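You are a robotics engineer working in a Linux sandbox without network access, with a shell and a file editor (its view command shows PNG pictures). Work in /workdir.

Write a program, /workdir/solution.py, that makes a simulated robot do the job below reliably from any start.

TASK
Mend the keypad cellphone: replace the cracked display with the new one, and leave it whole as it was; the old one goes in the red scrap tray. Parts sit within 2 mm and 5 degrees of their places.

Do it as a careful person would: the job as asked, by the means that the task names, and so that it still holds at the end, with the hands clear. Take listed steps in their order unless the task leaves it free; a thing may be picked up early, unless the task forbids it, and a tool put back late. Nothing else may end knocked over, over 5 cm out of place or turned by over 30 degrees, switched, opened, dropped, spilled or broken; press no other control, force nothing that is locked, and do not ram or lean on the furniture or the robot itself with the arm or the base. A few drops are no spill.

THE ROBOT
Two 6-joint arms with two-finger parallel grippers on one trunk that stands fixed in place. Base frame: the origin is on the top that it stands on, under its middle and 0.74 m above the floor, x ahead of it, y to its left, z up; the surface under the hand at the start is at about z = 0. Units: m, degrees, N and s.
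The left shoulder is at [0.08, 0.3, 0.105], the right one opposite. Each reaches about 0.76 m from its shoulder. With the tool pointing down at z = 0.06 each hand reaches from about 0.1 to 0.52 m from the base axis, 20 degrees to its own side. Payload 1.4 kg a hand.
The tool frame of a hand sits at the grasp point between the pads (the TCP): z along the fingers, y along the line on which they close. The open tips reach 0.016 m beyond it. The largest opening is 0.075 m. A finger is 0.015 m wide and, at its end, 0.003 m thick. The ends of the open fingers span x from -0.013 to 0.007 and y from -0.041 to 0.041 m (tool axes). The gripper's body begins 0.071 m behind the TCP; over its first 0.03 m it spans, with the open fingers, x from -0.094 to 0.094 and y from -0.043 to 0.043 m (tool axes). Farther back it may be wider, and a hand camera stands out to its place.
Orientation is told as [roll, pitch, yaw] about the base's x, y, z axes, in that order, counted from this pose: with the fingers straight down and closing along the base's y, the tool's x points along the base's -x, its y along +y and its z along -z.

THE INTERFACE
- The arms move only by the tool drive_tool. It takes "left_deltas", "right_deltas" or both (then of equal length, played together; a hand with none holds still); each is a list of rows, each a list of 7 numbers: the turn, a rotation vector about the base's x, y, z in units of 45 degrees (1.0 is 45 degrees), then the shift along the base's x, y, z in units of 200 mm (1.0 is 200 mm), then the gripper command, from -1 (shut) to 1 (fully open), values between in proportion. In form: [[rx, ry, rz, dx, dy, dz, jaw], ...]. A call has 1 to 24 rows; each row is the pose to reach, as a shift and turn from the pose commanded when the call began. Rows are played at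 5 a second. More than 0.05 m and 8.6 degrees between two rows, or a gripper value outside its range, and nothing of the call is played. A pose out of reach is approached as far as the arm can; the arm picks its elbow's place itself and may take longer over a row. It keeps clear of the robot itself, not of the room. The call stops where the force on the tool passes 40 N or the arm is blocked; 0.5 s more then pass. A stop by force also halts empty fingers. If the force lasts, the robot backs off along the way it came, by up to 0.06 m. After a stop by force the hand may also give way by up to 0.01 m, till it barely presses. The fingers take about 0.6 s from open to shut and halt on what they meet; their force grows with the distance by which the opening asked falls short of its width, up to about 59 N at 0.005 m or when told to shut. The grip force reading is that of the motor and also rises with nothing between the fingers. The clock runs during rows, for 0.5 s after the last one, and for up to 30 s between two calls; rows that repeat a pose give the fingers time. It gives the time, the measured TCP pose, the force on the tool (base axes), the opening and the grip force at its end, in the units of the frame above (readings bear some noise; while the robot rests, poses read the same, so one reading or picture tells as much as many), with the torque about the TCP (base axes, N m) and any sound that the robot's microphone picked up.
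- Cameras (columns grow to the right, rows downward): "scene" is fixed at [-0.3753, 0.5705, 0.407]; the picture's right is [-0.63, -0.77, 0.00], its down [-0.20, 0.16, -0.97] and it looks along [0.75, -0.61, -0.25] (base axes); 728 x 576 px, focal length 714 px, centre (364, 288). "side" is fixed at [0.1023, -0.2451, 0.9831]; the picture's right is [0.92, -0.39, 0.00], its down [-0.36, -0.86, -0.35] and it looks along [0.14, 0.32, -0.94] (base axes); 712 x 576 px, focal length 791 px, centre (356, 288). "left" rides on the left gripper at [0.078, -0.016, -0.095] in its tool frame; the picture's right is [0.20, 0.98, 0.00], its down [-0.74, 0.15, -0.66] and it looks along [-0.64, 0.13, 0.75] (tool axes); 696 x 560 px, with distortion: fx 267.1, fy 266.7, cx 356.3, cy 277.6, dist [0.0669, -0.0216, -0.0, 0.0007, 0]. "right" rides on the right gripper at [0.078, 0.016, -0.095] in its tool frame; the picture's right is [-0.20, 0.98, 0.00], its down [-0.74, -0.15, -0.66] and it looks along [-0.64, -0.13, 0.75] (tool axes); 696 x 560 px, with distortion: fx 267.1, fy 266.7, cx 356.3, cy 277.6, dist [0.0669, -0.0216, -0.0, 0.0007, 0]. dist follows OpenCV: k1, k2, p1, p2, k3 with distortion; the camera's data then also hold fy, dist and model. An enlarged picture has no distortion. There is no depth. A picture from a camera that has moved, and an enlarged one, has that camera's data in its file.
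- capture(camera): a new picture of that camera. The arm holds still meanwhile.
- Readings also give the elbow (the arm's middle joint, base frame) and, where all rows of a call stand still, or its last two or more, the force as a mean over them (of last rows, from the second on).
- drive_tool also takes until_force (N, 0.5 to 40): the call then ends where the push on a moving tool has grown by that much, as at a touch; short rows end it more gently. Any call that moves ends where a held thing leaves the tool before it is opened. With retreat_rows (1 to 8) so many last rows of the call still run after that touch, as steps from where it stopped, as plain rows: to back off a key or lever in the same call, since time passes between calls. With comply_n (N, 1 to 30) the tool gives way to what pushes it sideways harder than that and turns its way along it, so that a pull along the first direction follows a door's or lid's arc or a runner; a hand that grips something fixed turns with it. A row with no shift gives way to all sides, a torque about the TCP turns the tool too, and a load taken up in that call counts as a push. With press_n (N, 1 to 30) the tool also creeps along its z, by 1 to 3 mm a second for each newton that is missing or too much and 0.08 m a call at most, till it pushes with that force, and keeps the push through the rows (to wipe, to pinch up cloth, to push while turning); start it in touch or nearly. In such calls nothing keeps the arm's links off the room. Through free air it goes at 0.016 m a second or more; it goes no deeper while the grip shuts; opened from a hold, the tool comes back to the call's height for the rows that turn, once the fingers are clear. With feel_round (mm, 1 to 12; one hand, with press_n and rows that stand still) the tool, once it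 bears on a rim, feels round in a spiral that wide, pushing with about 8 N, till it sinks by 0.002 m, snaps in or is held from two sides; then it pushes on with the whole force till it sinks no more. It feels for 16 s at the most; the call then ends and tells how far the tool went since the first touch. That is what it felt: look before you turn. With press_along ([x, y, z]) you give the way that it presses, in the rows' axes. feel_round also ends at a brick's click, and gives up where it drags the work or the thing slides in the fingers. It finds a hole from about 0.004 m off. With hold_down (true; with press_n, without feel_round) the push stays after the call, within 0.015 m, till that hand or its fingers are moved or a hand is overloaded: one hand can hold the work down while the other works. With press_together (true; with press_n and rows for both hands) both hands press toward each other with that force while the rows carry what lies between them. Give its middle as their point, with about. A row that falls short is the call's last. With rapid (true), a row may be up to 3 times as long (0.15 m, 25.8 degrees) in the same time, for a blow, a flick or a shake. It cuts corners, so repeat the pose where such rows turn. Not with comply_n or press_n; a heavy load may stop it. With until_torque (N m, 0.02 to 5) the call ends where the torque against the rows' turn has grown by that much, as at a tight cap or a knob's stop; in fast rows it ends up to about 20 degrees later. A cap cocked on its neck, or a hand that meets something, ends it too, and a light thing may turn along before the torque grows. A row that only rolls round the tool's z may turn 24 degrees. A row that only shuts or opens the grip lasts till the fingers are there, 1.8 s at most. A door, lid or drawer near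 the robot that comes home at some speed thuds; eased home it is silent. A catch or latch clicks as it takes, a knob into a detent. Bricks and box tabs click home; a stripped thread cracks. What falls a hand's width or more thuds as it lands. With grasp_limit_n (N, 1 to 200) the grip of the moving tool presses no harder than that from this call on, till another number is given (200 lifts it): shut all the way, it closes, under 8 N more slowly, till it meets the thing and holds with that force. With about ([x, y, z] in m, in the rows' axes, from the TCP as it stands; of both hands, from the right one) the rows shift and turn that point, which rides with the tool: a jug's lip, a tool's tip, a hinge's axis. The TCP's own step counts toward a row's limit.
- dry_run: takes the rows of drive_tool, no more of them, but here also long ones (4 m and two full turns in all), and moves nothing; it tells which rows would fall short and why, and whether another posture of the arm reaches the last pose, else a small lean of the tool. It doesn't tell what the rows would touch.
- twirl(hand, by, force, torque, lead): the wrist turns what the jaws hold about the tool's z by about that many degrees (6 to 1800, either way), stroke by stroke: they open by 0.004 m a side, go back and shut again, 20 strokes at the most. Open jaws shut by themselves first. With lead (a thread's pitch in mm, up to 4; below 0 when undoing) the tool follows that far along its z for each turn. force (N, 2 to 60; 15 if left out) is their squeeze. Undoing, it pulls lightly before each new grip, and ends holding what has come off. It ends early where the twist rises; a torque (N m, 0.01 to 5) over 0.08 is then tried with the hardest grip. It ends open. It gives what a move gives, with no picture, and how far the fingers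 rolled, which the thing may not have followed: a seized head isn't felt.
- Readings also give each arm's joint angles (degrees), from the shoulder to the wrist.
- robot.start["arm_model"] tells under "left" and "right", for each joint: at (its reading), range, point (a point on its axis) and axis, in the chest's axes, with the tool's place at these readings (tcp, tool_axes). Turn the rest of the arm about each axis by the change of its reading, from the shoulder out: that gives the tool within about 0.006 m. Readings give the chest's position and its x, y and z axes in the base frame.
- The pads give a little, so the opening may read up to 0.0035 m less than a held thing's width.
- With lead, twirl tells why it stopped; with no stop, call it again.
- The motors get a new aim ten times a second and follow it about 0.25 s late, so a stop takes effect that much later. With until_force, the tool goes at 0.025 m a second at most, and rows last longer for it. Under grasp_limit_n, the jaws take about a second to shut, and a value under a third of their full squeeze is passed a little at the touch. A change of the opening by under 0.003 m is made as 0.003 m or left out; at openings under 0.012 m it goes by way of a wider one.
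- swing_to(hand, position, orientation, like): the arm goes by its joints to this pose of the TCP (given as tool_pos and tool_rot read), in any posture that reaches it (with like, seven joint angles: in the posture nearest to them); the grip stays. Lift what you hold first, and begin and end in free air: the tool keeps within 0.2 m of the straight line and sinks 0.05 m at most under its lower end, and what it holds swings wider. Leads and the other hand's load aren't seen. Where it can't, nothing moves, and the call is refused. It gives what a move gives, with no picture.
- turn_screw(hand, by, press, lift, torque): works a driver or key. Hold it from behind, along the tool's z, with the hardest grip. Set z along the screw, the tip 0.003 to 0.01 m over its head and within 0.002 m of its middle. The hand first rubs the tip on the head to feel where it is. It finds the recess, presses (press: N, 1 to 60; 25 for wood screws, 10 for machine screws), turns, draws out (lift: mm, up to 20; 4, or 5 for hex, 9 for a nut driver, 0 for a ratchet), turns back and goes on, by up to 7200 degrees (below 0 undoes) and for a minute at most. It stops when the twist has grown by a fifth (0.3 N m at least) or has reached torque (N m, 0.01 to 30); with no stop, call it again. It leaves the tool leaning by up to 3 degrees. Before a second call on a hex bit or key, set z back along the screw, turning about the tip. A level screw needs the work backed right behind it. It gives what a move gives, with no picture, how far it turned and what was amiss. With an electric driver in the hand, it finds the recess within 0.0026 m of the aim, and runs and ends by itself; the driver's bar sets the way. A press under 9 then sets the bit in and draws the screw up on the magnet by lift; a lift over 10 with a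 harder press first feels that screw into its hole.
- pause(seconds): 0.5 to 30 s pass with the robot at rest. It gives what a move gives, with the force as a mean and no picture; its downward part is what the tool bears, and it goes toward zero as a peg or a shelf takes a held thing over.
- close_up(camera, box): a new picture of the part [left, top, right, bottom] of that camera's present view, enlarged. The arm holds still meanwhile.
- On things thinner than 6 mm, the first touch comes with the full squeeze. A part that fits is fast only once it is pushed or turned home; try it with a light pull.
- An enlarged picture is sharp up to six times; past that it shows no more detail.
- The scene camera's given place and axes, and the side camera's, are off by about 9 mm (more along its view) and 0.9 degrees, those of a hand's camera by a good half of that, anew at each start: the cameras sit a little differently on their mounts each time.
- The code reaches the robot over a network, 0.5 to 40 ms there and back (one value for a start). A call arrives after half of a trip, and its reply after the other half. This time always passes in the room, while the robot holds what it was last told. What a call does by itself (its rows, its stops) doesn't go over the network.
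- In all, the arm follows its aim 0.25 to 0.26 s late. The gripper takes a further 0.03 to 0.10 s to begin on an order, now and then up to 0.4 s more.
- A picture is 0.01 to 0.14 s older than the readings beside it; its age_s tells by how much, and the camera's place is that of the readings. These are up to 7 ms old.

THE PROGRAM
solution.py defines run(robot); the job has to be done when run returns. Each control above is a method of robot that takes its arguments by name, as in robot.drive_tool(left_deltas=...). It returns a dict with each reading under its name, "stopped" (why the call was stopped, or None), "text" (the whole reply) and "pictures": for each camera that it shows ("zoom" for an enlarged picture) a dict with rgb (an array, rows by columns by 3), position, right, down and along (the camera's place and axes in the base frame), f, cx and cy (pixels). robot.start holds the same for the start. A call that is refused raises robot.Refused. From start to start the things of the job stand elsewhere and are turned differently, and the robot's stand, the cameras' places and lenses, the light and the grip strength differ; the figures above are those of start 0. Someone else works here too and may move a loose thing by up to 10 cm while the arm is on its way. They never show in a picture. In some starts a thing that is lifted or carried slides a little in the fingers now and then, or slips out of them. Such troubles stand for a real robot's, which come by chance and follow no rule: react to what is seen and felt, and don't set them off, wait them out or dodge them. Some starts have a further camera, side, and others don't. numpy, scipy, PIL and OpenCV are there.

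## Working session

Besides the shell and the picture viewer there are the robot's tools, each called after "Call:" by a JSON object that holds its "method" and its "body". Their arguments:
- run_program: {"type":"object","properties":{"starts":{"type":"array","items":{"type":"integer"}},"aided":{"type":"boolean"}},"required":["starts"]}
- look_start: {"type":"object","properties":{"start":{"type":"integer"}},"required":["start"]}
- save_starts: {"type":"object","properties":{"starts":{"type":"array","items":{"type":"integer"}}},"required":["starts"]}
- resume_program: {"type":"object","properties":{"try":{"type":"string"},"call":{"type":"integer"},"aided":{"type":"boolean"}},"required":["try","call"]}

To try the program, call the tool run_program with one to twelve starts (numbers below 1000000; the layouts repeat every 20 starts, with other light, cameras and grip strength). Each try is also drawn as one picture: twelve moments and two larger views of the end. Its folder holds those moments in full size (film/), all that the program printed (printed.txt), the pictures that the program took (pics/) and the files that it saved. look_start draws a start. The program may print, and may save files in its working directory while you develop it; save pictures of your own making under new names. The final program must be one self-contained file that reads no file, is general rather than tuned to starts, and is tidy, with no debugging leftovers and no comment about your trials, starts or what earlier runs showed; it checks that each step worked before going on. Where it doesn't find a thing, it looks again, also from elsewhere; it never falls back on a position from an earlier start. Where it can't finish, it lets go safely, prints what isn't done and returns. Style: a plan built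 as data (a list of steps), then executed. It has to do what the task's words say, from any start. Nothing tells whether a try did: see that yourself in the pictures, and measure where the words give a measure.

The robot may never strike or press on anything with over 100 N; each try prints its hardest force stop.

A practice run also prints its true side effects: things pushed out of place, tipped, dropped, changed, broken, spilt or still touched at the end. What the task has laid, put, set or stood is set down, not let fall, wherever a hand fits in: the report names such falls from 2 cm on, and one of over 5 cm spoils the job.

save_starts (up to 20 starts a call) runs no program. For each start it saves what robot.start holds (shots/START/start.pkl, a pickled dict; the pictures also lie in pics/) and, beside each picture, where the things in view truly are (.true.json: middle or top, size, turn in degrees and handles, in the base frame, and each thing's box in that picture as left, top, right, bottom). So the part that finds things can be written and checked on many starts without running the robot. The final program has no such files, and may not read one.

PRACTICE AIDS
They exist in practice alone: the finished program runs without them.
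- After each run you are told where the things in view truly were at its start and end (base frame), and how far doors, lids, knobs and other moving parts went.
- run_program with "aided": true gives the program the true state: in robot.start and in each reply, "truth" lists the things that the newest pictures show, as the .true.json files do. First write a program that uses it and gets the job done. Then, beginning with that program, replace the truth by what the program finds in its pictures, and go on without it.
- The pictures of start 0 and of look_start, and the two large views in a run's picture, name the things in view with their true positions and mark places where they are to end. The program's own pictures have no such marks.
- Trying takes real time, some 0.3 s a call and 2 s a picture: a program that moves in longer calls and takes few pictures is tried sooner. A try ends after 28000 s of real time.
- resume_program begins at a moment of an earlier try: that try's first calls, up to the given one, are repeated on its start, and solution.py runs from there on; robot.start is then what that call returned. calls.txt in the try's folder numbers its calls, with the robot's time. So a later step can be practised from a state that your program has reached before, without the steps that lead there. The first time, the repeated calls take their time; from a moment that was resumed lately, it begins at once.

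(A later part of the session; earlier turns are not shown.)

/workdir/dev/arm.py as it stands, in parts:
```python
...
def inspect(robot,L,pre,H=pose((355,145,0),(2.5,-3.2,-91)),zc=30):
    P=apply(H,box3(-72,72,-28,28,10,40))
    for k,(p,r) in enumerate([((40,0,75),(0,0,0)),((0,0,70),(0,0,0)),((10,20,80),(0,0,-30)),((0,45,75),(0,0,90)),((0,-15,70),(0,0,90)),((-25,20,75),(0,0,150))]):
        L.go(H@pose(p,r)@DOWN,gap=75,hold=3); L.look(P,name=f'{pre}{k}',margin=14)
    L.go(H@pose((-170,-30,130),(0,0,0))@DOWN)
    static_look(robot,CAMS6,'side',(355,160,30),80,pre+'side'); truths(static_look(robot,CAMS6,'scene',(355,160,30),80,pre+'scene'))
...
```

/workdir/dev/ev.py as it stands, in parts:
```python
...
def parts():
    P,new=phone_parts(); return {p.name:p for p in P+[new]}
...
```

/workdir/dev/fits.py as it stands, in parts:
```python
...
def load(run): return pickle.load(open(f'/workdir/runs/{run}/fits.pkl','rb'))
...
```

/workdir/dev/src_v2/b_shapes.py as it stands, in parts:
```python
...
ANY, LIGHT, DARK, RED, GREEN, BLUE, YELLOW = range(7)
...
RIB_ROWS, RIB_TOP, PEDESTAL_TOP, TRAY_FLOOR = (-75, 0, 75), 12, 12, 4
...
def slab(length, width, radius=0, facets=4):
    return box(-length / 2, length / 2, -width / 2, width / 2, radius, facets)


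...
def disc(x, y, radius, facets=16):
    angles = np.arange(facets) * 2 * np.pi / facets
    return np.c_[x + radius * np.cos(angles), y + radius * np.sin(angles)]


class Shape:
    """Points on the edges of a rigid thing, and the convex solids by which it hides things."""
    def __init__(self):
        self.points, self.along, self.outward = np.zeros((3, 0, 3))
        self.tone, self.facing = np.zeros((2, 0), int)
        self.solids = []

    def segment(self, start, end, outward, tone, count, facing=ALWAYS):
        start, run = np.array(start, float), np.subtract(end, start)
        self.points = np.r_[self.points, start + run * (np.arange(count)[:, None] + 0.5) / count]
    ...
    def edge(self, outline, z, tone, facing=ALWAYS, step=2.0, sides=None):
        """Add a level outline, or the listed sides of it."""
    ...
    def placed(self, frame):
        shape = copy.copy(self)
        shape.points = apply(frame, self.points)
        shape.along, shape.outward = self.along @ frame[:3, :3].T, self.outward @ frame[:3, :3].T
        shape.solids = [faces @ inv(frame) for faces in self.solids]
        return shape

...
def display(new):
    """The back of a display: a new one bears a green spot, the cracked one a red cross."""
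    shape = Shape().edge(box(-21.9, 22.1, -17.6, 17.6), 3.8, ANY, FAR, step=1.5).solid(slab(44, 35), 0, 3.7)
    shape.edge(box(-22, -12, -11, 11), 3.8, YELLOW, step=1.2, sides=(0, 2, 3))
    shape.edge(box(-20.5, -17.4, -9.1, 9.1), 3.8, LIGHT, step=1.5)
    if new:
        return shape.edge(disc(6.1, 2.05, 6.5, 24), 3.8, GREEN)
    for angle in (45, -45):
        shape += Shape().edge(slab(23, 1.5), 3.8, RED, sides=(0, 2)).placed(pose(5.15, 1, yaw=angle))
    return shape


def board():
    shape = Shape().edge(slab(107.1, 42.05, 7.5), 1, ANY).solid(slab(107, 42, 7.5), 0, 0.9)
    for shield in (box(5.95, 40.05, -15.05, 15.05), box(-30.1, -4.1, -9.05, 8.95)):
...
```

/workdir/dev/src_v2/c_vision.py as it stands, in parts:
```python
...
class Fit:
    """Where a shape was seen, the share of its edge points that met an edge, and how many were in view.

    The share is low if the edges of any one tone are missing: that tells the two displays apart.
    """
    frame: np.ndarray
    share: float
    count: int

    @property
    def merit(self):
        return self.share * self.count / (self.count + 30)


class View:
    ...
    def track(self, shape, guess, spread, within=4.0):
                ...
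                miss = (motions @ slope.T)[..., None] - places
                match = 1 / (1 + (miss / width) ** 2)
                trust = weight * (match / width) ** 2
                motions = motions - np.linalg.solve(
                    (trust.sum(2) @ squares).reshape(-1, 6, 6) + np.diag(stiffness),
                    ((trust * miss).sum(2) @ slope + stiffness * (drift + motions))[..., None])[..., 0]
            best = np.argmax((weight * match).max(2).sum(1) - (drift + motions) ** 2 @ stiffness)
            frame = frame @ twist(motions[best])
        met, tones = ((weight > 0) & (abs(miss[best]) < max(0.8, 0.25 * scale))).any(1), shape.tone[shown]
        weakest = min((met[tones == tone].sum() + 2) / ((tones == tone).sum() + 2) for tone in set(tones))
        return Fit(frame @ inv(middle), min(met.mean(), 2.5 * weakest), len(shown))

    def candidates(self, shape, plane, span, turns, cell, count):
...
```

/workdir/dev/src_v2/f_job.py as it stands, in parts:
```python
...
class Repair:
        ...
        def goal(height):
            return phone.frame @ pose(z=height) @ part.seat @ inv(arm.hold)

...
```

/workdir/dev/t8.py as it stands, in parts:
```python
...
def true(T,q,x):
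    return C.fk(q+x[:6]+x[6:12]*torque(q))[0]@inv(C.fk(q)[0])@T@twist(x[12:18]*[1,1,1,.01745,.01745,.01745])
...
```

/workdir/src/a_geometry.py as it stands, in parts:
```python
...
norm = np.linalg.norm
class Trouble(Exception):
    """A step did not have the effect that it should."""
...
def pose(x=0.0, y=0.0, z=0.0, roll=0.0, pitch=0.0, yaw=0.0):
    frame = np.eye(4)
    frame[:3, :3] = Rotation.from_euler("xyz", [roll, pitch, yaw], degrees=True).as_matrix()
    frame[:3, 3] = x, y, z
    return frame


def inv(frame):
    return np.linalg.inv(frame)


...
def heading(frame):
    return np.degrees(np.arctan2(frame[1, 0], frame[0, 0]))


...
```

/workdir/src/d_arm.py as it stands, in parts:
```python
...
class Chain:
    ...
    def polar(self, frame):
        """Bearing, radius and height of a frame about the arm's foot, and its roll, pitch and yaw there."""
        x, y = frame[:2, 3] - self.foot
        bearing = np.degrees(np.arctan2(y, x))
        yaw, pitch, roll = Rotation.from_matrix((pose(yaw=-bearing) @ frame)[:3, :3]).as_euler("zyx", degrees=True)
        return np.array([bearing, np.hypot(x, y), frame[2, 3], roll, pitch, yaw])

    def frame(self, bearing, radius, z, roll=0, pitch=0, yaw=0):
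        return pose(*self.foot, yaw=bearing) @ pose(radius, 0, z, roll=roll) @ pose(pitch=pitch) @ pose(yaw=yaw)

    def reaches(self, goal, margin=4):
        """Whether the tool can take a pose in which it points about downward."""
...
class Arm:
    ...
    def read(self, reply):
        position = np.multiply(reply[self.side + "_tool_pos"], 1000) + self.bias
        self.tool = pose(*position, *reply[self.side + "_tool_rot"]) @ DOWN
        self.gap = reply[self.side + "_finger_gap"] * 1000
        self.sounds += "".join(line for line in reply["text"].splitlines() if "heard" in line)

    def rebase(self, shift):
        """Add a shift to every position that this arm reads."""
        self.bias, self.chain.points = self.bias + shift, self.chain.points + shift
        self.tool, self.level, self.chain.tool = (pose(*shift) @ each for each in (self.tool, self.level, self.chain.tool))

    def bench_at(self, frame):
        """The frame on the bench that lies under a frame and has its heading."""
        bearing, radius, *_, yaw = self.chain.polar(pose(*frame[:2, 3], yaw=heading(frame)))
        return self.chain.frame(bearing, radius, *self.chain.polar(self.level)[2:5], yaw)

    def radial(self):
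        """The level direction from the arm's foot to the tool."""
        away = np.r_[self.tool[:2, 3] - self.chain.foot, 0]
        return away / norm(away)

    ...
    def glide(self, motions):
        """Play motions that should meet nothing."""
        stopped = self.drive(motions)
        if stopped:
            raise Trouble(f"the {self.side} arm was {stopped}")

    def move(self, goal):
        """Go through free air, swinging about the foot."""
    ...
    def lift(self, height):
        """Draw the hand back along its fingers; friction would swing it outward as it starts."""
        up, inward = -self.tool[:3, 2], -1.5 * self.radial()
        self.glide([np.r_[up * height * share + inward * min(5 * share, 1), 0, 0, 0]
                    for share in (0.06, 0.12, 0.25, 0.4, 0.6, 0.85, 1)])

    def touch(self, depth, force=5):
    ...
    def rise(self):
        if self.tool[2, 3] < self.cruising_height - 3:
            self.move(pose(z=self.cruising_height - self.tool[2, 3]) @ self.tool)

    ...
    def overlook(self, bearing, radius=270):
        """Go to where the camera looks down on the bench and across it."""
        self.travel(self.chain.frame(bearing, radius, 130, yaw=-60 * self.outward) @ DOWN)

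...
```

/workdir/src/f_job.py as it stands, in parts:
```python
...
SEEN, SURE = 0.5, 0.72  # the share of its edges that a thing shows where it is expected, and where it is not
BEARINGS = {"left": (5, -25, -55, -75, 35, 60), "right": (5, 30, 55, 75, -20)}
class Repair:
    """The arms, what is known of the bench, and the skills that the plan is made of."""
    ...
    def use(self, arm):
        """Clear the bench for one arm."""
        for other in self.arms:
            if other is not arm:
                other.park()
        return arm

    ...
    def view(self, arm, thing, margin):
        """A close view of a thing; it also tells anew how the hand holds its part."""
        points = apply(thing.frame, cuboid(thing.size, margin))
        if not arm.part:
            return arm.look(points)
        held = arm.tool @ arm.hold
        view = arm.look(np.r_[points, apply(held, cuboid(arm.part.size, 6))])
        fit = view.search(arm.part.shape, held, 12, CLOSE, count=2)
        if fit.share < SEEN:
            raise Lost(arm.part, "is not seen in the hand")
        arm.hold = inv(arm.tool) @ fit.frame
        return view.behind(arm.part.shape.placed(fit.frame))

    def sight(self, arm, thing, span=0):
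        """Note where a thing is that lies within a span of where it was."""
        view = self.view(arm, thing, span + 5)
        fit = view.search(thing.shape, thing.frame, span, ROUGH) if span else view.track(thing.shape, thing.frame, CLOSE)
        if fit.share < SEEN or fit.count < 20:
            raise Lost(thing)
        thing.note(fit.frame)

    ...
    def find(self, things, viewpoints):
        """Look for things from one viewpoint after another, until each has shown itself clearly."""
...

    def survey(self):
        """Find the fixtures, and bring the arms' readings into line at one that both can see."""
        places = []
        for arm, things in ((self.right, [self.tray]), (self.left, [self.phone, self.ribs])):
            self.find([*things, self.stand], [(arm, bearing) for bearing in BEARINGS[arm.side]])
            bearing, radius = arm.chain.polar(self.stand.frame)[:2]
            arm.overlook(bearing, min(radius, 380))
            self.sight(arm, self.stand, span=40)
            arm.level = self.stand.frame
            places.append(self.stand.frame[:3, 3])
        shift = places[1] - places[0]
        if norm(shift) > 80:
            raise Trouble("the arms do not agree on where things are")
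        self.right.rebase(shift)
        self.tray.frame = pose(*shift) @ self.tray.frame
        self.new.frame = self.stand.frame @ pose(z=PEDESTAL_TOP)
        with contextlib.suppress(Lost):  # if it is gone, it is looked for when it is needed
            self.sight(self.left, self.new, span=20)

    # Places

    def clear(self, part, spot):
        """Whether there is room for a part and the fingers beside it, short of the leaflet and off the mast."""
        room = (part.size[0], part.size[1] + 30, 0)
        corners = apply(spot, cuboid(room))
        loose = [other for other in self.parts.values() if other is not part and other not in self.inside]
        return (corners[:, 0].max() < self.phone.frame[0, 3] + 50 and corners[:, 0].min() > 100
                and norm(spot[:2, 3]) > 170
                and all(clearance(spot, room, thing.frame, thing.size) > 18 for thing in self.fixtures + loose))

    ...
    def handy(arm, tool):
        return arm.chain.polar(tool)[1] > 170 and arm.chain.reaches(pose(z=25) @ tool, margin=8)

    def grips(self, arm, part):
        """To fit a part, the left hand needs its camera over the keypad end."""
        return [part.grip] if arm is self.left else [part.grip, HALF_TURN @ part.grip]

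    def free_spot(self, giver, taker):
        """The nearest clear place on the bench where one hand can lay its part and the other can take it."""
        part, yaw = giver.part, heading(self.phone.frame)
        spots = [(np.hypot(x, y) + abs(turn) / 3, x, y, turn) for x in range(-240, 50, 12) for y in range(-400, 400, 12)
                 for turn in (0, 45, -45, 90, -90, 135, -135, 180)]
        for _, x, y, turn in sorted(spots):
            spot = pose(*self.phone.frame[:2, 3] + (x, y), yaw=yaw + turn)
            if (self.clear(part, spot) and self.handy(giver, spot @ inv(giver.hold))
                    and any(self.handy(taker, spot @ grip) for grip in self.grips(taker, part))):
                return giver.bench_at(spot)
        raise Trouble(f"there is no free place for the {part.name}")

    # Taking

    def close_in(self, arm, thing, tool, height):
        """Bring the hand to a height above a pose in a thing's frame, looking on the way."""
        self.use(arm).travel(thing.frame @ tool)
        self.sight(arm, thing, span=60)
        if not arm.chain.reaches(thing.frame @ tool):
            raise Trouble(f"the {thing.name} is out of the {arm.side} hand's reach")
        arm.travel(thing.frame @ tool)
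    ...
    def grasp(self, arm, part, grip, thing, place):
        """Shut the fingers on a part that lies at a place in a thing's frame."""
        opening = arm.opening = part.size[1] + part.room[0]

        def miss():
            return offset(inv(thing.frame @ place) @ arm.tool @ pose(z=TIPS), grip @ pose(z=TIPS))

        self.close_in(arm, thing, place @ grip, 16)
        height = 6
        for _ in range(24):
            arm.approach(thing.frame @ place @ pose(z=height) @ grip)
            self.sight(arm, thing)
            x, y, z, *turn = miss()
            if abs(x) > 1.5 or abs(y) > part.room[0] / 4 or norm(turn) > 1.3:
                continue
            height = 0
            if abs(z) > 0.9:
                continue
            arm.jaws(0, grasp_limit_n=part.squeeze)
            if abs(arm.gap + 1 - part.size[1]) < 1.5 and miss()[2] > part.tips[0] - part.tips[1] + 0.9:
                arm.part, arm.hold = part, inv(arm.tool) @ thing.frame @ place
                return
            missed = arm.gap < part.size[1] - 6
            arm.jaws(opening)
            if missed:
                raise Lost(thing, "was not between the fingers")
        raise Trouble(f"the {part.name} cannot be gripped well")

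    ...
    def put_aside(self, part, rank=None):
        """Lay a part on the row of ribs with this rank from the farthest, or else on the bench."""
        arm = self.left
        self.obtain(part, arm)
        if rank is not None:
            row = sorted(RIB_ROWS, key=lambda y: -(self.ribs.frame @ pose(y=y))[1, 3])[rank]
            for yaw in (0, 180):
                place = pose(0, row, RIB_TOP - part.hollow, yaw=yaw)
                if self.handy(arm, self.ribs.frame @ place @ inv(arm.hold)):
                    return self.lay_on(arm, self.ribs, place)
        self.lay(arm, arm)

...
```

View /workdir/v/a.png

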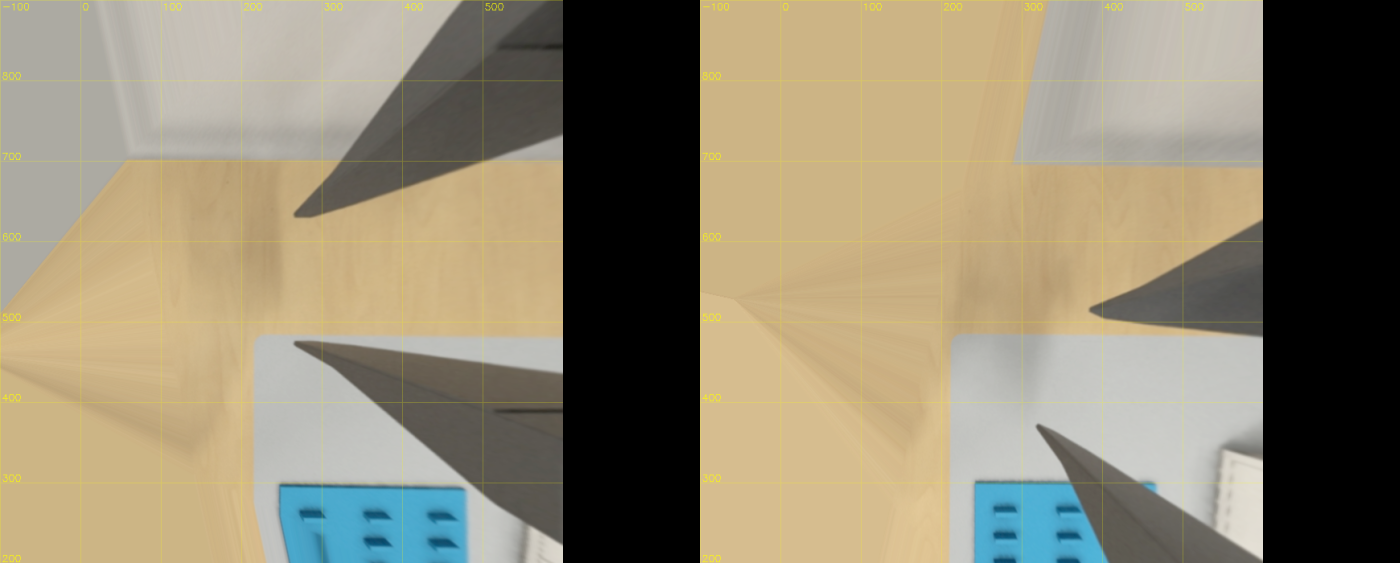

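```bash
cd /workdir; export OMP_NUM_THREADS=1 OPENBLAS_NUM_THREADS=1; awk '$1>=272 && $1<=281' runs/017_start0/log.txt | grep -v truth | cut -c1-220; python3 - <<'E'
def rep(f,a,b):
    s=open(f).read(); assert a in s,(f,a); open(f,'w').write(s.replace(a,b))
rep('src/b_shapes.py',"""        self.solids = []

""","""        self.solids = []
        self.mark = None  # the tone of the edges by which it is told from its like

""")
rep('src/b_shapes.py',"""    if new:
        return shape.edge(disc(6.1, 2.05, 6.5, 24), 3.8, GREEN)
    for angle in (45, -45):
        shape += Shape().edge(slab(23, 1.5), 3.8, RED, sides=(0, 2)).placed(pose(5.15, 1, yaw=angle))
    return shape
""","""    if new:
        shape.edge(disc(6.1, 2.05, 6.5, 24), 3.8, GREEN)
    else:
        for angle in (45, -45):
            shape += Shape().edge(slab(23, 1.5), 3.8, RED, sides=(0, 2)).placed(pose(5.15, 1, yaw=angle))
    shape.mark = GREEN if new else RED
    return shape
""")
rep('src/c_vision.py',"""        met, tones = ((weight > 0) & (abs(miss[best]) < max(0.8, 0.25 * scale))).any(1), shape.tone[shown]
        weakest = min((met[tones == tone].sum() + 2) / ((tones == tone).sum() + 2) for tone in set(tones))
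        return Fit(frame @ inv(middle), min(met.mean(), 2.5 * weakest), len(shown))
""","""        met = ((weight > 0) & (abs(miss[best]) < max(0.8, 0.25 * scale))).any(1)
        mark = met[shape.tone[shown] == shape.mark]
        return Fit(frame @ inv(middle), min(met.mean(), 2 * (mark.sum() + 1) / (len(mark) + 1)), len(shown))
""")
rep('src/c_vision.py',"The share is low if the edges of any one tone are missing: that tells the two displays apart.","The share is low if the shape's mark is missing: that tells the two displays apart.")
s=open('src/f_job.py').read()
a=s.index('    def survey(self):'); b=s.index('    # Places')
s=s[:a]+'''    def inspect(self, arm, thing, span):
        """Look at a thing from as near above it as the hand can get."""
        bearing, radius = arm.chain.polar(thing.frame)[:2]
        self.use(arm).overlook(bearing, min(radius, 410))
        self.sight(arm, thing, span)

    def survey(self):
        """Find the fixtures, and bring the arms' readings into line at one that both can see."""
        left, right = self.arms
        self.find([self.tray, self.stand], [(right, bearing) for bearing in BEARINGS["right"]])
        self.inspect(right, self.stand, span=40)
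        right.level = self.stand.frame
        self.find([self.phone, self.ribs], [(left, bearing) for bearing in BEARINGS["left"]])
        self.inspect(left, self.stand, span=80)
        left.level = self.stand.frame
        shift = left.level[:3, 3] - right.level[:3, 3]
        right.rebase(shift)
        self.tray.frame = pose(*shift) @ self.tray.frame
        self.new.frame = self.stand.frame @ pose(z=PEDESTAL_TOP)
        with contextlib.suppress(Lost):  # if it is gone, it is looked for when it is needed
            self.sight(left, self.new, span=20)

'''+s[b:]
a=s.index('    def free_spot('); b=s.index('    # Taking')
s=s[:a]+'''    def free_spot(self, giver, taker):
        """A clear place on the bench where one hand can lay its part and the other can take it.

        The middle of the bench is best kept for passing parts from hand to hand.
        """
        part, yaw = giver.part, heading(self.phone.frame)
        middle = np.mean([giver.chain.foot, taker.chain.foot], 0) + (200, 0)
        spots = [(norm(middle - (x, y)) + abs(turn) / 3, x, y, turn) for x in range(120, 400, 10)
                 for y in range(-560, 570, 10) for turn in (0, 45, -45, 90, -90, 135, -135, 180)]
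        for gap, (_, x, y, turn) in itertools.product((18, 8), sorted(spots)):
            spot = pose(x, y, yaw=yaw + turn)
            if (self.clear(part, spot, gap) and self.handy(giver, spot @ inv(giver.hold))
                    and any(self.handy(taker, spot @ grip) for grip in self.grips(taker, part))):
                return giver.bench_at(spot)
        raise Trouble(f"there is no free place for the {part.name}")

'''+s[b:]
s=s.replace("def clear(self, part, spot):","def clear(self, part, spot, gap):").replace("thing.size) > 18 for","thing.size) > gap for")
s=s.replace("key=lambda y: -(self.ribs.frame @ pose(y=y))[1, 3])[rank]","key=lambda y: -arm.chain.polar(self.ribs.frame @ pose(y=y))[1])[rank]")
s=s.replace("""            if fit.share < SEEN:
                raise Trouble(f"the {thing.name} is not found")""","""            if fit.share < 0.65:
                raise Trouble(f"the {thing.name} is not found")""")
open('src/f_job.py','w').write(s)
E
cat > dev/places.py <<'E'
exec(open('/workdir/dev/new.py').read())
class Rb: pass
rng=np.random.default_rng(int(sys.argv[1])); amp=float(sys.argv[2])
for k in range(20):
    S=pickle.load(open(f'shots/{k}/start.pkl','rb')); rb=Rb(); rb.start=S; R=Repair(rb); tr={}
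    for f in glob.glob(f'shots/{k}/pics/*.true.json'):
        J=json.load(open(f)); J=J if isinstance(J,list) else J.get('things',J)
        for t in J:
            if 'centre' in t: tr[t['name']]=t
    e=rng.uniform(-amp,amp,2)
    def fr(n,z=0): t=tr[n]; return pose(*(np.array(t['centre'][:2])*1000+e),z,yaw=t['yaw'])
    ph=fr('red back cover'); R.phone.frame=ph
    R.ribs.frame=pose(-5,225)@ph; R.tray.frame=pose(60,-230)@ph; R.stand.frame=fr('spare part rest'); R.new.frame=fr('spare part rest',12)
    out=f'{k:2d} {ph[:2,3].round()}'; L,Rr=R.arms; t0=time.time()
    def hold(arm,p): arm.part=p; arm.hold=inv(p.grip)
    def lay(arm,taker,p):
        global out
        hold(arm,p)
        try: p.frame=R.free_spot(arm,taker); out+=f' | {p.name[:4]} {p.frame[:2,3].round()}@{heading(p.frame):.0f} r{arm.chain.polar(p.frame)[1]:.0f}/{taker.chain.polar(p.frame)[1]:.0f}'
        except Trouble as x: out+=f' | {p.name} NONE!!!'
        arm.part=None
    for n,rank in (('back cover',0),('battery',2),('chassis',None),('board',1)):
        p=R.parts[n]; R.inside.remove(p); ok=False
        if rank is not None:
            row=sorted(RIB_ROWS,key=lambda y:-L.chain.polar(R.ribs.frame@pose(y=y))[1])[rank]
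            for yaw in (0,180):
                pl=R.ribs.frame@pose(0,row,12-p.hollow,yaw=yaw)
                if R.handy(L,pl@p.grip): p.frame=pl; ok=True; out+=f' {n[:3]}:{yaw}'; break
        if not ok: lay(L,L,p)
    p=R.parts['cracked display']; R.inside.remove(p)
    places=[pose(x,y,4,yaw=yaw) for x,y in ((0,0),*slab(50,20)) for yaw in (0,180)]
    if any(R.handy(L,R.tray.frame@pl@p.grip) for pl in places): out+=' direct'
    else:
        lay(L,Rr,p); out+=' tray%d'%sum(R.handy(Rr,R.tray.frame@pl@p.grip) for pl in places)
    p.frame=R.tray.frame
    if not L.chain.reaches(pose(z=16)@R.new.frame@R.new.grip,margin=5): lay(Rr,L,R.new)
    print(out,f'{time.time()-t0:.0f}s',flush=True)
E
python3 dev/places.py 0 0
```

```text
 272    l 20x[0.33 -0.28 -11.58 0.00 0.00 0.00] {'until_force': 5} SEAT [-0.03 -0.49 1.70 -0.17 -0.03 -0.06] F [-0.7, 0.9, 2.9] gap 45.9 stopped in row 12 (left hand): the force on the tool changed by as much as was aske
 273    l 20x[0.33 -0.28 -11.58 0.00 0.00 0.00] {'until_force': 5} SEAT [0.14 -0.60 1.69 -0.17 0.07 -0.16] F [-2.4, 1.3, -0.8] gap 45.9 stopped in row 7 (left hand): the force on the tool changed by as much as was asked;
 274   search q274 chassis 0.96/309 moved [-0.01 0.02 -0.04 0.00 0.01 0.00] at [304.38 102.25 28.34 1.45 -1.42 -89.78] 0.4s
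 274   track q274 phone 0.91/229 moved [0.44 -0.70 0.32 -0.01 0.01 -0.06] at [304.99 101.29 2.93 1.60 -1.49 -89.68] 0.0s
 274 MISS chassis [-0.31 0.12 1.33 -0.15 0.07 -0.11] hold [0.13 0.01 0.17 0.15 0.12 0.08]
 275    l 15x[0.00 0.00 0.00 0.00 0.00 0.00] {'press_n': 25} SEAT [-1.69 -0.83 -3.01 -0.25 0.27 -0.11] F [-2.3, -2.3, 24.6] gap 45.9  ['heard: snap']
 276    l 3x[0.00 0.00 0.00 0.00 0.00 0.00]  T [304.00 102.60 46.40 2.00 -1.30 -89.80] F [0.1, 0.0, 1.1] gap 58.8  
 277    l 7x[-1.80 1.35 17.98 0.00 0.00 0.00]  T [304.20 102.20 49.10 1.90 -1.40 -89.80] F [-0.4, -0.7, -2.6] gap 58.8  
 277 -- seated chassis t=410.3
 278   track q278 chassis 0.93/348 moved [-0.11 0.16 0.99 0.09 0.10 -0.16] at [304.44 102.05 28.01 1.70 -1.38 -89.83] 0.0s
 278   track q278 phone 0.80/242 moved [-0.06 0.22 0.97 -0.03 -0.05 0.05] at [305.18 101.38 3.91 1.57 -1.54 -89.63] 0.1s
 278 SEATED chassis True [-0.03 -0.08 0.02 0.12 0.15 -0.21]
 278 == put_in battery t=410.3
 278 -- pick_up battery left t=410.3
 278 -- grasp left battery battery t=410.3
 279    l 5x[0.00 0.00 33.68 -0.00 0.00 0.00]  T [303.70 101.50 78.10 1.70 -1.50 -90.00] F [1.5, -2.0, -1.5] gap 42.2 stopped in row 3 (left hand): the held thing left the tool; the commanded pose is now the measured one
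 279 !! Trouble('the left arm was stopped in row 3 (left hand): the held thing left the tool; the commanded pose is now the measured one')
 279 == recover  t=411.8
 280    l 5x[0.00 0.00 4.68 -0.00 0.00 -0.00]  T [304.10 101.70 81.30 1.80 -1.50 -90.00] F [-0.4, 0.5, -1.9] gap 42.2  
 280 == put_in battery t=413.4
 280 -- pick_up battery left t=413.4
 280 -- grasp left battery battery t=413.4
 281    l 17x[-78.28 234.61 1.48 2.74 0.18 -0.18]  T [227.40 335.70 84.20 1.90 1.00 -89.70] F [2.0, -0.7, 1.7] gap 42.2  
 0 [305. 110.] bac:0 | batt [210. 210.]@-90 r175/175 | chas [260. 470.]@0 r262/262 boa:0 | crac [270. -40.]@0 r400/334 tray6 1s
 1 [255. 210.] bac:0 bat:180 | chas [150. 150.]@-90 r175/175 boa:180 direct 0s
 2 [355.  10.] bac:0 bat:0 | chas [260. 390.]@-90 r219/219 boa:0 | crac [260.   0.]@-90 r360/360 tray10 | new  [250.   0.]@-45 r355/355 0s
 3 [355. 160.] bac:0 bat:0 | chas [250. 230.]@-90 r202/202 boa:0 | crac [260.   0.]@-90 r360/361 tray5 0s
 4 [255. 110.] bac:0 | batt [160. 160.]@-90 r172/172 | chas [240. 470.]@0 r248/248 boa:0 | crac [210. -30.]@-90 r362/309 tray5 1s
 5 [355.  10.] bac:0 bat:0 | chas [260. 390.]@-90 r219/219 boa:0 | crac [260.   0.]@-90 r361/361 tray10 0s
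 6 [355. 160.] bac:0 bat:0 | chas [250. 230.]@-90 r202/202 boa:0 | crac [260.   0.]@-90 r360/361 tray5 0s
 7 [355.  60.] bac:0 bat:0 | chas [260. 420.]@0 r233/233 boa:0 | crac [260.   0.]@-90 r361/361 tray10 1s
 8 [305. 110.] bac:0 | batt [210. 210.]@-90 r175/175 | chas [260. 470.]@0 r262/262 boa:0 | crac [260. -80.]@-90 r429/297 tray6 1s
 9 [355. 210.] bac:0 bat:180 | chas [250. 280.]@-90 r191/191 boa:0 | crac [260.   0.]@-90 r360/360 tray2 0s
10 [305.  60.] bac:0 | batt [260. 410.]@-90 r228/228 | chas [200. 130.]@-90 r220/220 boa:0 | crac [210.   0.]@-90 r335/335 tray9 | new  [220.  -0.]@0 r340/340 1s
11 [355.  10.] bac:0 bat:0 | chas [260. 390.]@-90 r219/219 boa:0 | crac [260.   0.]@-90 r360/361 tray10 | new  [250.   0.]@-45 r355/355 1s
12 [255.  60.] bac:0 | batt [260. 410.]@-90 r228/228 | chas [160. 440.]@0 r172/172 boa:0 | crac [210. -90.]@-90 r418/258 tray8 1s
13 [255. 110.] bac:0 | batt [160. 160.]@-90 r172/172 | chas [240. 470.]@0 r248/248 boa:0 | crac [210. -50.]@-90 r381/292 tray5 1s
14 [355. 110.] bac:0 bat:0 | chas [210. 210.]@-45 r175/175 boa:0 | crac [260.  30.]@-90 r336/386 tray7 1s
15 [305. 110.] bac:0 | batt [210. 210.]@-90 r175/175 | chas [260. 470.]@0 r263/263 boa:0 | crac [260. -30.]@-90 r386/336 tray6 1s
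16 [305.  60.] bac:0 | batt [260. 410.]@-90 r228/228 | chas [200. 130.]@-90 r220/220 boa:0 | crac [210.   0.]@-90 r335/335 tray9 1s
17 [305.  60.] bac:0 | batt [260. 410.]@-90 r228/228 | chas [200. 130.]@-90 r220/220 boa:0 | crac [270. -90.]@0 r443/297 tray9 1s
18 [355.  10.] bac:0 bat:0 | chas [260. 390.]@-90 r219/219 boa:0 | crac [260.  20.]@-90 r344/377 tray10 0s
19 [355. 110.] bac:0 bat:0 | chas [210. 210.]@-45 r175/175 boa:0 | crac [310. -60.]@-90 r438/346 tray7 1s
```

```bash
cd /workdir; export OMP_NUM_THREADS=1 OPENBLAS_NUM_THREADS=1; cat > dev/rep.py <<'E'
def rep(f,a,b):
    f='/workdir/'+f; s=open(f).read(); assert s.count(a)==1,(f,s.count(a),a); open(f,'w').write(s.replace(a,b))
def cut(f,a,b,new):
    f='/workdir/'+f; s=open(f).read(); i=s.index(a); j=s.index(b,i) if b else len(s); open(f,'w').write(s[:i]+new+s[j:])
E
python3 - <<'E'
exec(open('dev/rep.py').read())
rep('src/d_arm.py',"""        up, inward = -self.tool[:3, 2], -1.5 * self.radial()
        self.glide([np.r_[up * height * share + inward * min(5 * share, 1), 0, 0, 0]
                    for share in (0.06, 0.12, 0.25, 0.4, 0.6, 0.85, 1)])
""","""        goal, up, inward = self.tool @ pose(z=-height), -self.tool[:3, 2], -1.5 * self.radial()
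        self.glide([np.r_[up * height * share + inward * min(5 * share, 1), 0, 0, 0]
                    for share in (0.06, 0.12, 0.25, 0.4, 0.6, 0.85, 1)])
        if self.tool[2, 3] < goal[2, 3] - 6:  # it had been pressing down
            self.move(goal)
""")
rep('src/f_job.py',"""        opening = arm.opening = part.size[1] + part.room[0]
""","""        self.use(arm).rise()
        opening = arm.opening = part.size[1] + part.room[0]
""")
E
dev/mk.sh; python3 dev/places.py 1 20 | grep -E 'NONE|tray0'
```

```text
1230 solution.py
```

Call:
{"method": "run_program", "body": {"starts": [1,2,4,6,9,10,11,12,16,17], "aided": true}}

```text
start 1: the program ran to its end; ended at 520 s after 317 calls; force stops 0; side effects: none; picture: runs/018_start1/film.png
truly, at the start (base frame, m): new display middle [0.132, 0.017, 0.014], turned -120.0 degrees; grey chassis middle [0.255, 0.21, 0.031], turned -90.0 degrees; red back cover middle [0.255, 0.21, 0.035], turned -90.0 degrees; scrap top [0.315, -0.02, 0.004], turned -90.0 degrees; leaflet middle [0.528, 0.156, 0.133], turned -80.0 degrees; ribbed parts rest middle [0.25, 0.435, 0.006], turned -90.0 degrees; red scrap tray middle [0.315, -0.02, 0.013], turned -90.0 degrees; spare part rest middle [0.132, 0.017, 0.006], turned -120.0 degrees
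truly, at the end (base frame, m): new display middle [0.255, 0.192, 0.025], turned -90.0 degrees; grey chassis middle [0.255, 0.21, 0.031], turned -90.0 degrees; red back cover middle [0.255, 0.21, 0.035], turned -90.0 degrees; cracked display middle [0.315, -0.022, 0.006], turned -90.0 degrees; scrap top [0.315, -0.02, 0.004], turned -90.0 degrees; ribbed parts rest middle [0.25, 0.435, 0.006], turned -90.0 degrees; leaflet middle [0.528, 0.156, 0.133], turned -80.0 degrees; red scrap tray middle [0.315, -0.02, 0.013], turned -90.0 degrees; spare part rest middle [0.132, 0.017, 0.006], turned -120.0 degrees
calls 317 t 519.9 cpu 56

start 2: the program ran to its end; ended at 166 s after 84 calls; force stops 0; side effects: none; picture: runs/018_start2/film.png
truly, at the start (base frame, m): new display middle [0.167, -0.149, 0.014], turned -127.0 degrees; grey chassis middle [0.355, 0.01, 0.031], turned -90.0 degrees; red back cover middle [0.355, 0.01, 0.035], turned -90.0 degrees; scrap top [0.415, -0.22, 0.004], turned -90.0 degrees; red scrap tray middle [0.415, -0.22, 0.013], turned -90.0 degrees; ribbed parts rest middle [0.35, 0.235, 0.006], turned -90.0 degrees; leaflet middle [0.579, 0.1, 0.133], turned -91.0 degrees; spare part rest middle [0.167, -0.149, 0.006], turned -127.0 degrees
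truly, at the end (base frame, m): new display middle [0.167, -0.149, 0.014], turned -127.0 degrees; grey chassis middle [0.355, 0.01, 0.031], turned -90.0 degrees; red back cover middle [0.355, 0.01, 0.035], turned -90.0 degrees; scrap top [0.415, -0.22, 0.004], turned -90.0 degrees; ribbed parts rest middle [0.35, 0.235, 0.006], turned -90.0 degrees; leaflet middle [0.579, 0.1, 0.133], turned -91.0 degrees; red scrap tray middle [0.415, -0.22, 0.013], turned -90.0 degrees; spare part rest middle [0.167, -0.149, 0.006], turned -127.0 degrees
35 put_aside back cover  !! the phone is not where it was
76 put_aside back cover  !! the phone is out of the left hand's reach
78 put_aside back cover  !! the phone is out of the left hand's reach
80 put_aside back cover  !! the phone is out of the left hand's reach
82 put_aside back cover  !! the phone is out of the left hand's reach
84 put_aside back cover  !! the phone is out of the left hand's reach
Not done: put_aside back cover the phone is out of the left hand's reach
calls 84 t 165.7 cpu 66

start 4: the program ran to its end; ended at 517 s after 339 calls; force stops 0; side effects: none; picture: runs/018_start4/film.png
truly, at the start (base frame, m): new display middle [0.124, 0.001, 0.014], turned -91.0 degrees; grey chassis middle [0.255, 0.11, 0.031], turned -90.0 degrees; red back cover middle [0.255, 0.11, 0.035], turned -90.0 degrees; scrap top [0.315, -0.12, 0.004], turned -90.0 degrees; leaflet middle [0.543, 0.197, 0.133], turned -92.0 degrees; ribbed parts rest middle [0.25, 0.335, 0.006], turned -90.0 degrees; red scrap tray middle [0.315, -0.12, 0.013], turned -90.0 degrees; spare part rest middle [0.124, 0.001, 0.006], turned -91.0 degrees
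truly, at the end (base frame, m): new display middle [0.255, 0.092, 0.025], turned -90.0 degrees; white battery middle [0.255, 0.107, 0.034], turned -90.0 degrees; grey chassis middle [0.255, 0.11, 0.031], turned -90.0 degrees; red back cover middle [0.255, 0.11, 0.035], turned -90.0 degrees; cracked display middle [0.289, -0.107, 0.006], turned -93.0 degrees; scrap top [0.315, -0.12, 0.004], turned -90.0 degrees; ribbed parts rest middle [0.25, 0.335, 0.006], turned -90.0 degrees; leaflet middle [0.543, 0.197, 0.133], turned -92.0 degrees; red scrap tray middle [0.315, -0.12, 0.013], turned -90.0 degrees; spare part rest middle [0.124, 0.001, 0.006], turned -91.0 degrees
163 discard cracked display !! the cracked display slipped from the fingers
270 put_in battery !! the battery is not where it was
calls 339 t 516.8 cpu 65

start 6: the program ran to its end; ended at 640 s after 398 calls; force stops 0; side effects: none; picture: runs/018_start6/film.png
truly, at the start (base frame, m): new display middle [0.227, 0.094, 0.014], turned -116.0 degrees; grey chassis middle [0.355, 0.16, 0.031], turned -90.0 degrees; red back cover middle [0.355, 0.16, 0.035], turned -90.0 degrees; scrap top [0.415, -0.07, 0.004], turned -90.0 degrees; ribbed parts rest middle [0.35, 0.385, 0.006], turned -90.0 degrees; red scrap tray middle [0.415, -0.07, 0.013], turned -90.0 degrees; leaflet middle [0.625, 0.124, 0.133], turned -104.0 degrees; spare part rest middle [0.227, 0.094, 0.006], turned -116.0 degrees
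truly, at the end (base frame, m): new display middle [0.355, 0.142, 0.025], turned -90.0 degrees; grey chassis middle [0.355, 0.16, 0.031], turned -90.0 degrees; red back cover middle [0.355, 0.16, 0.035], turned -90.0 degrees; cracked display middle [0.42, -0.068, 0.006], turned -90.0 degrees; scrap top [0.414, -0.07, 0.004], turned -90.0 degrees; ribbed parts rest middle [0.35, 0.385, 0.006], turned -90.0 degrees; spare part rest middle [0.227, 0.094, 0.006], turned -116.0 degrees; red scrap tray middle [0.414, -0.07, 0.013], turned -90.0 degrees; leaflet middle [0.625, 0.124, 0.133], turned -104.0 degrees
calls 398 t 640.0 cpu 63

start 9: the program ran to its end; ended at 580 s after 374 calls; force stops 0; side effects: none; picture: runs/018_start9/film.png
truly, at the start (base frame, m): new display middle [0.191, 0.083, 0.014], turned -65.0 degrees; grey chassis middle [0.355, 0.21, 0.031], turned -90.0 degrees; red back cover middle [0.355, 0.21, 0.035], turned -90.0 degrees; scrap top [0.415, -0.02, 0.004], turned -90.0 degrees; ribbed parts rest middle [0.35, 0.435, 0.006], turned -90.0 degrees; leaflet middle [0.641, 0.19, 0.133], turned -87.0 degrees; red scrap tray middle [0.415, -0.02, 0.013], turned -90.0 degrees; spare part rest middle [0.191, 0.083, 0.006], turned -65.0 degrees
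truly, at the end (base frame, m): new display middle [0.355, 0.192, 0.025], turned -90.0 degrees; grey chassis middle [0.355, 0.21, 0.031], turned -90.0 degrees; red back cover middle [0.355, 0.21, 0.035], turned -90.0 degrees; cracked display middle [0.427, -0.046, 0.006], turned -90.0 degrees; scrap top [0.415, -0.02, 0.004], turned -90.0 degrees; ribbed parts rest middle [0.35, 0.435, 0.006], turned -90.0 degrees; spare part rest middle [0.191, 0.083, 0.006], turned -65.0 degrees; leaflet middle [0.641, 0.19, 0.133], turned -87.0 degrees; red scrap tray middle [0.415, -0.02, 0.013], turned -90.0 degrees
calls 374 t 579.6 cpu 62

start 10: the program ran to its end; ended at 613 s after 368 calls; force stops 0; side effects: none; picture: runs/018_start10/film.png
truly, at the start (base frame, m): new display middle [0.184, -0.141, 0.014], turned -119.0 degrees; grey chassis middle [0.305, 0.06, 0.031], turned -90.0 degrees; red back cover middle [0.305, 0.06, 0.035], turned -90.0 degrees; scrap top [0.365, -0.17, 0.004], turned -90.0 degrees; ribbed parts rest middle [0.3, 0.285, 0.006], turned -90.0 degrees; red scrap tray middle [0.365, -0.17, 0.013], turned -90.0 degrees; leaflet middle [0.558, 0.136, 0.133], turned -91.0 degrees; spare part rest middle [0.184, -0.141, 0.006], turned -119.0 degrees
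truly, at the end (base frame, m): new display middle [0.305, 0.042, 0.025], turned -90.0 degrees; grey chassis middle [0.305, 0.06, 0.031], turned -90.0 degrees; red back cover middle [0.305, 0.06, 0.035], turned -90.0 degrees; cracked display middle [0.361, -0.17, 0.006], turned -90.0 degrees; scrap top [0.36, -0.17, 0.004], turned -90.0 degrees; ribbed parts rest middle [0.3, 0.285, 0.006], turned -90.0 degrees; red scrap tray middle [0.36, -0.17, 0.013], turned -90.0 degrees; spare part rest middle [0.184, -0.141, 0.006], turned -119.0 degrees; leaflet middle [0.558, 0.136, 0.133], turned -91.0 degrees
calls 368 t 612.7 cpu 63

start 11: the program ran to its end; ended at 272 s after 161 calls; force stops 0; side effects: none; picture: runs/018_start11/film.png
truly, at the start (base frame, m): new display middle [0.285, -0.15, 0.014], turned -76.0 degrees; grey chassis middle [0.355, 0.01, 0.031], turned -90.0 degrees; red back cover middle [0.355, 0.01, 0.035], turned -90.0 degrees; scrap top [0.415, -0.22, 0.004], turned -90.0 degrees; red scrap tray middle [0.415, -0.22, 0.013], turned -90.0 degrees; ribbed parts rest middle [0.35, 0.235, 0.006], turned -90.0 degrees; spare part rest middle [0.285, -0.15, 0.006], turned -76.0 degrees; leaflet middle [0.606, 0.131, 0.133], turned -98.0 degrees
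truly, at the end (base frame, m): new display middle [0.285, -0.15, 0.014], turned -76.0 degrees; long green board middle [0.35, 0.236, 0.013], turned 90.0 degrees; white battery middle [0.275, 0.235, 0.015], turned 91.0 degrees; grey chassis middle [0.258, 0.393, 0.006], turned -90.0 degrees; red back cover middle [0.424, 0.236, 0.01], turned 90.0 degrees; cracked display middle [0.35, -0.006, 0.027], turned -103.0 degrees; scrap top [0.415, -0.22, 0.004], turned -90.0 degrees; red scrap tray middle [0.415, -0.22, 0.013], turned -90.0 degrees; ribbed parts rest middle [0.35, 0.235, 0.006], turned -90.0 degrees; spare part rest middle [0.285, -0.15, 0.006], turned -76.0 degrees; leaflet middle [0.606, 0.131, 0.133], turned -98.0 degrees
157 discard cracked display !! the cracked display slipped from the fingers
161 discard cracked display !! the cracked display lies out of reach
161 discard cracked display !! the cracked display lies out of reach
161 discard cracked display !! the cracked display lies out of reach
161 discard cracked display !! the cracked display lies out of reach
161 discard cracked display !! the cracked display lies out of reach
Not done: discard cracked display the cracked display lies out of reach
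calls 161 t 270.3 cpu 33

start 12: the program ran to its end; ended at 600 s after 362 calls; force stops 0; side effects: none; picture: runs/018_start12/film.png
truly, at the start (base frame, m): new display middle [0.134, -0.021, 0.014], turned -54.0 degrees; grey chassis middle [0.255, 0.06, 0.031], turned -90.0 degrees; red back cover middle [0.255, 0.06, 0.035], turned -90.0 degrees; scrap top [0.315, -0.17, 0.004], turned -90.0 degrees; red scrap tray middle [0.315, -0.17, 0.013], turned -90.0 degrees; ribbed parts rest middle [0.25, 0.285, 0.006], turned -90.0 degrees; leaflet middle [0.488, 0.045, 0.133], turned -92.0 degrees; spare part rest middle [0.134, -0.021, 0.006], turned -54.0 degrees
truly, at the end (base frame, m): new display middle [0.255, 0.042, 0.025], turned -90.0 degrees; grey chassis middle [0.255, 0.06, 0.031], turned -90.0 degrees; red back cover middle [0.255, 0.06, 0.035], turned -90.0 degrees; cracked display middle [0.311, -0.169, 0.006], turned -90.0 degrees; scrap top [0.31, -0.171, 0.004], turned -90.0 degrees; ribbed parts rest middle [0.25, 0.285, 0.006], turned -90.0 degrees; red scrap tray middle [0.31, -0.171, 0.013], turned -90.0 degrees; leaflet middle [0.488, 0.045, 0.133], turned -92.0 degrees; spare part rest middle [0.134, -0.021, 0.006], turned -54.0 degrees
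calls 362 t 599.9 cpu 64

start 16: the program ran to its end; ended at 600 s after 365 calls; force stops 0; side effects: none; picture: runs/018_start16/film.png
truly, at the start (base frame, m): new display middle [0.121, -0.026, 0.014], turned -69.0 degrees; grey chassis middle [0.305, 0.06, 0.031], turned -90.0 degrees; red back cover middle [0.305, 0.06, 0.035], turned -90.0 degrees; scrap top [0.365, -0.17, 0.004], turned -90.0 degrees; ribbed parts rest middle [0.3, 0.285, 0.006], turned -90.0 degrees; red scrap tray middle [0.365, -0.17, 0.013], turned -90.0 degrees; leaflet middle [0.606, 0.095, 0.133], turned -86.0 degrees; spare part rest middle [0.121, -0.026, 0.006], turned -69.0 degrees
truly, at the end (base frame, m): new display middle [0.305, 0.042, 0.025], turned -90.0 degrees; white battery middle [0.305, 0.057, 0.034], turned -90.0 degrees; grey chassis middle [0.305, 0.06, 0.031], turned -90.0 degrees; red back cover middle [0.305, 0.06, 0.035], turned -90.0 degrees; cracked display middle [0.36, -0.169, 0.006], turned -90.0 degrees; scrap top [0.359, -0.17, 0.004], turned -90.0 degrees; ribbed parts rest middle [0.3, 0.285, 0.006], turned -90.0 degrees; red scrap tray middle [0.359, -0.17, 0.013], turned -90.0 degrees; leaflet middle [0.606, 0.095, 0.133], turned -86.0 degrees; spare part rest middle [0.121, -0.026, 0.006], turned -69.0 degrees
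81 put_aside battery  !! the ribbed rest is not where it was
calls 365 t 600.4 cpu 67

start 17: the program ran to its end; ended at 1488 s after 966 calls; force stops 0; side effects: kp display is still touched; picture: runs/018_start17/film.png
truly, at the start (base frame, m): new display middle [0.189, -0.057, 0.014], turned -116.0 degrees; grey chassis middle [0.305, 0.06, 0.031], turned -90.0 degrees; red back cover middle [0.305, 0.06, 0.035], turned -90.0 degrees; scrap top [0.365, -0.17, 0.004], turned -90.0 degrees; ribbed parts rest middle [0.3, 0.285, 0.006], turned -90.0 degrees; red scrap tray middle [0.365, -0.17, 0.013], turned -90.0 degrees; leaflet middle [0.57, 0.009, 0.133], turned -92.0 degrees; spare part rest middle [0.189, -0.057, 0.006], turned -116.0 degrees
truly, at the end (base frame, m): new display middle [0.305, 0.042, 0.027], turned -90.0 degrees; long green board middle [0.298, 0.287, 0.013], turned 91.0 degrees; white battery middle [0.237, 0.401, 0.003], turned -90.0 degrees; grey chassis middle [0.304, 0.442, 0.006], turned -90.0 degrees; red back cover middle [0.374, 0.286, 0.01], turned 90.0 degrees; cracked display middle [0.368, -0.171, 0.006], turned 90.0 degrees; scrap top [0.369, -0.17, 0.004], turned -90.0 degrees; spare part rest middle [0.189, -0.057, 0.006], turned -116.0 degrees; red scrap tray middle [0.369, -0.17, 0.013], turned -90.0 degrees; ribbed parts rest middle [0.3, 0.285, 0.006], turned -90.0 degrees; leaflet middle [0.57, 0.009, 0.133], turned -92.0 degrees
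324 put_in new display !! the new display does not go into its seat
451 put_in new display !! the new display does not go into its seat
571 put_in new display !! the new display does not go into its seat
704 put_in new display !! the new display does not go into its seat
833 put_in new display !! the new display does not go into its seat
966 put_in new display !! the new display does not go into its seat
Not done: put_in new display the new display does not go into its seat
calls 966 t 1487.6 cpu 125
```

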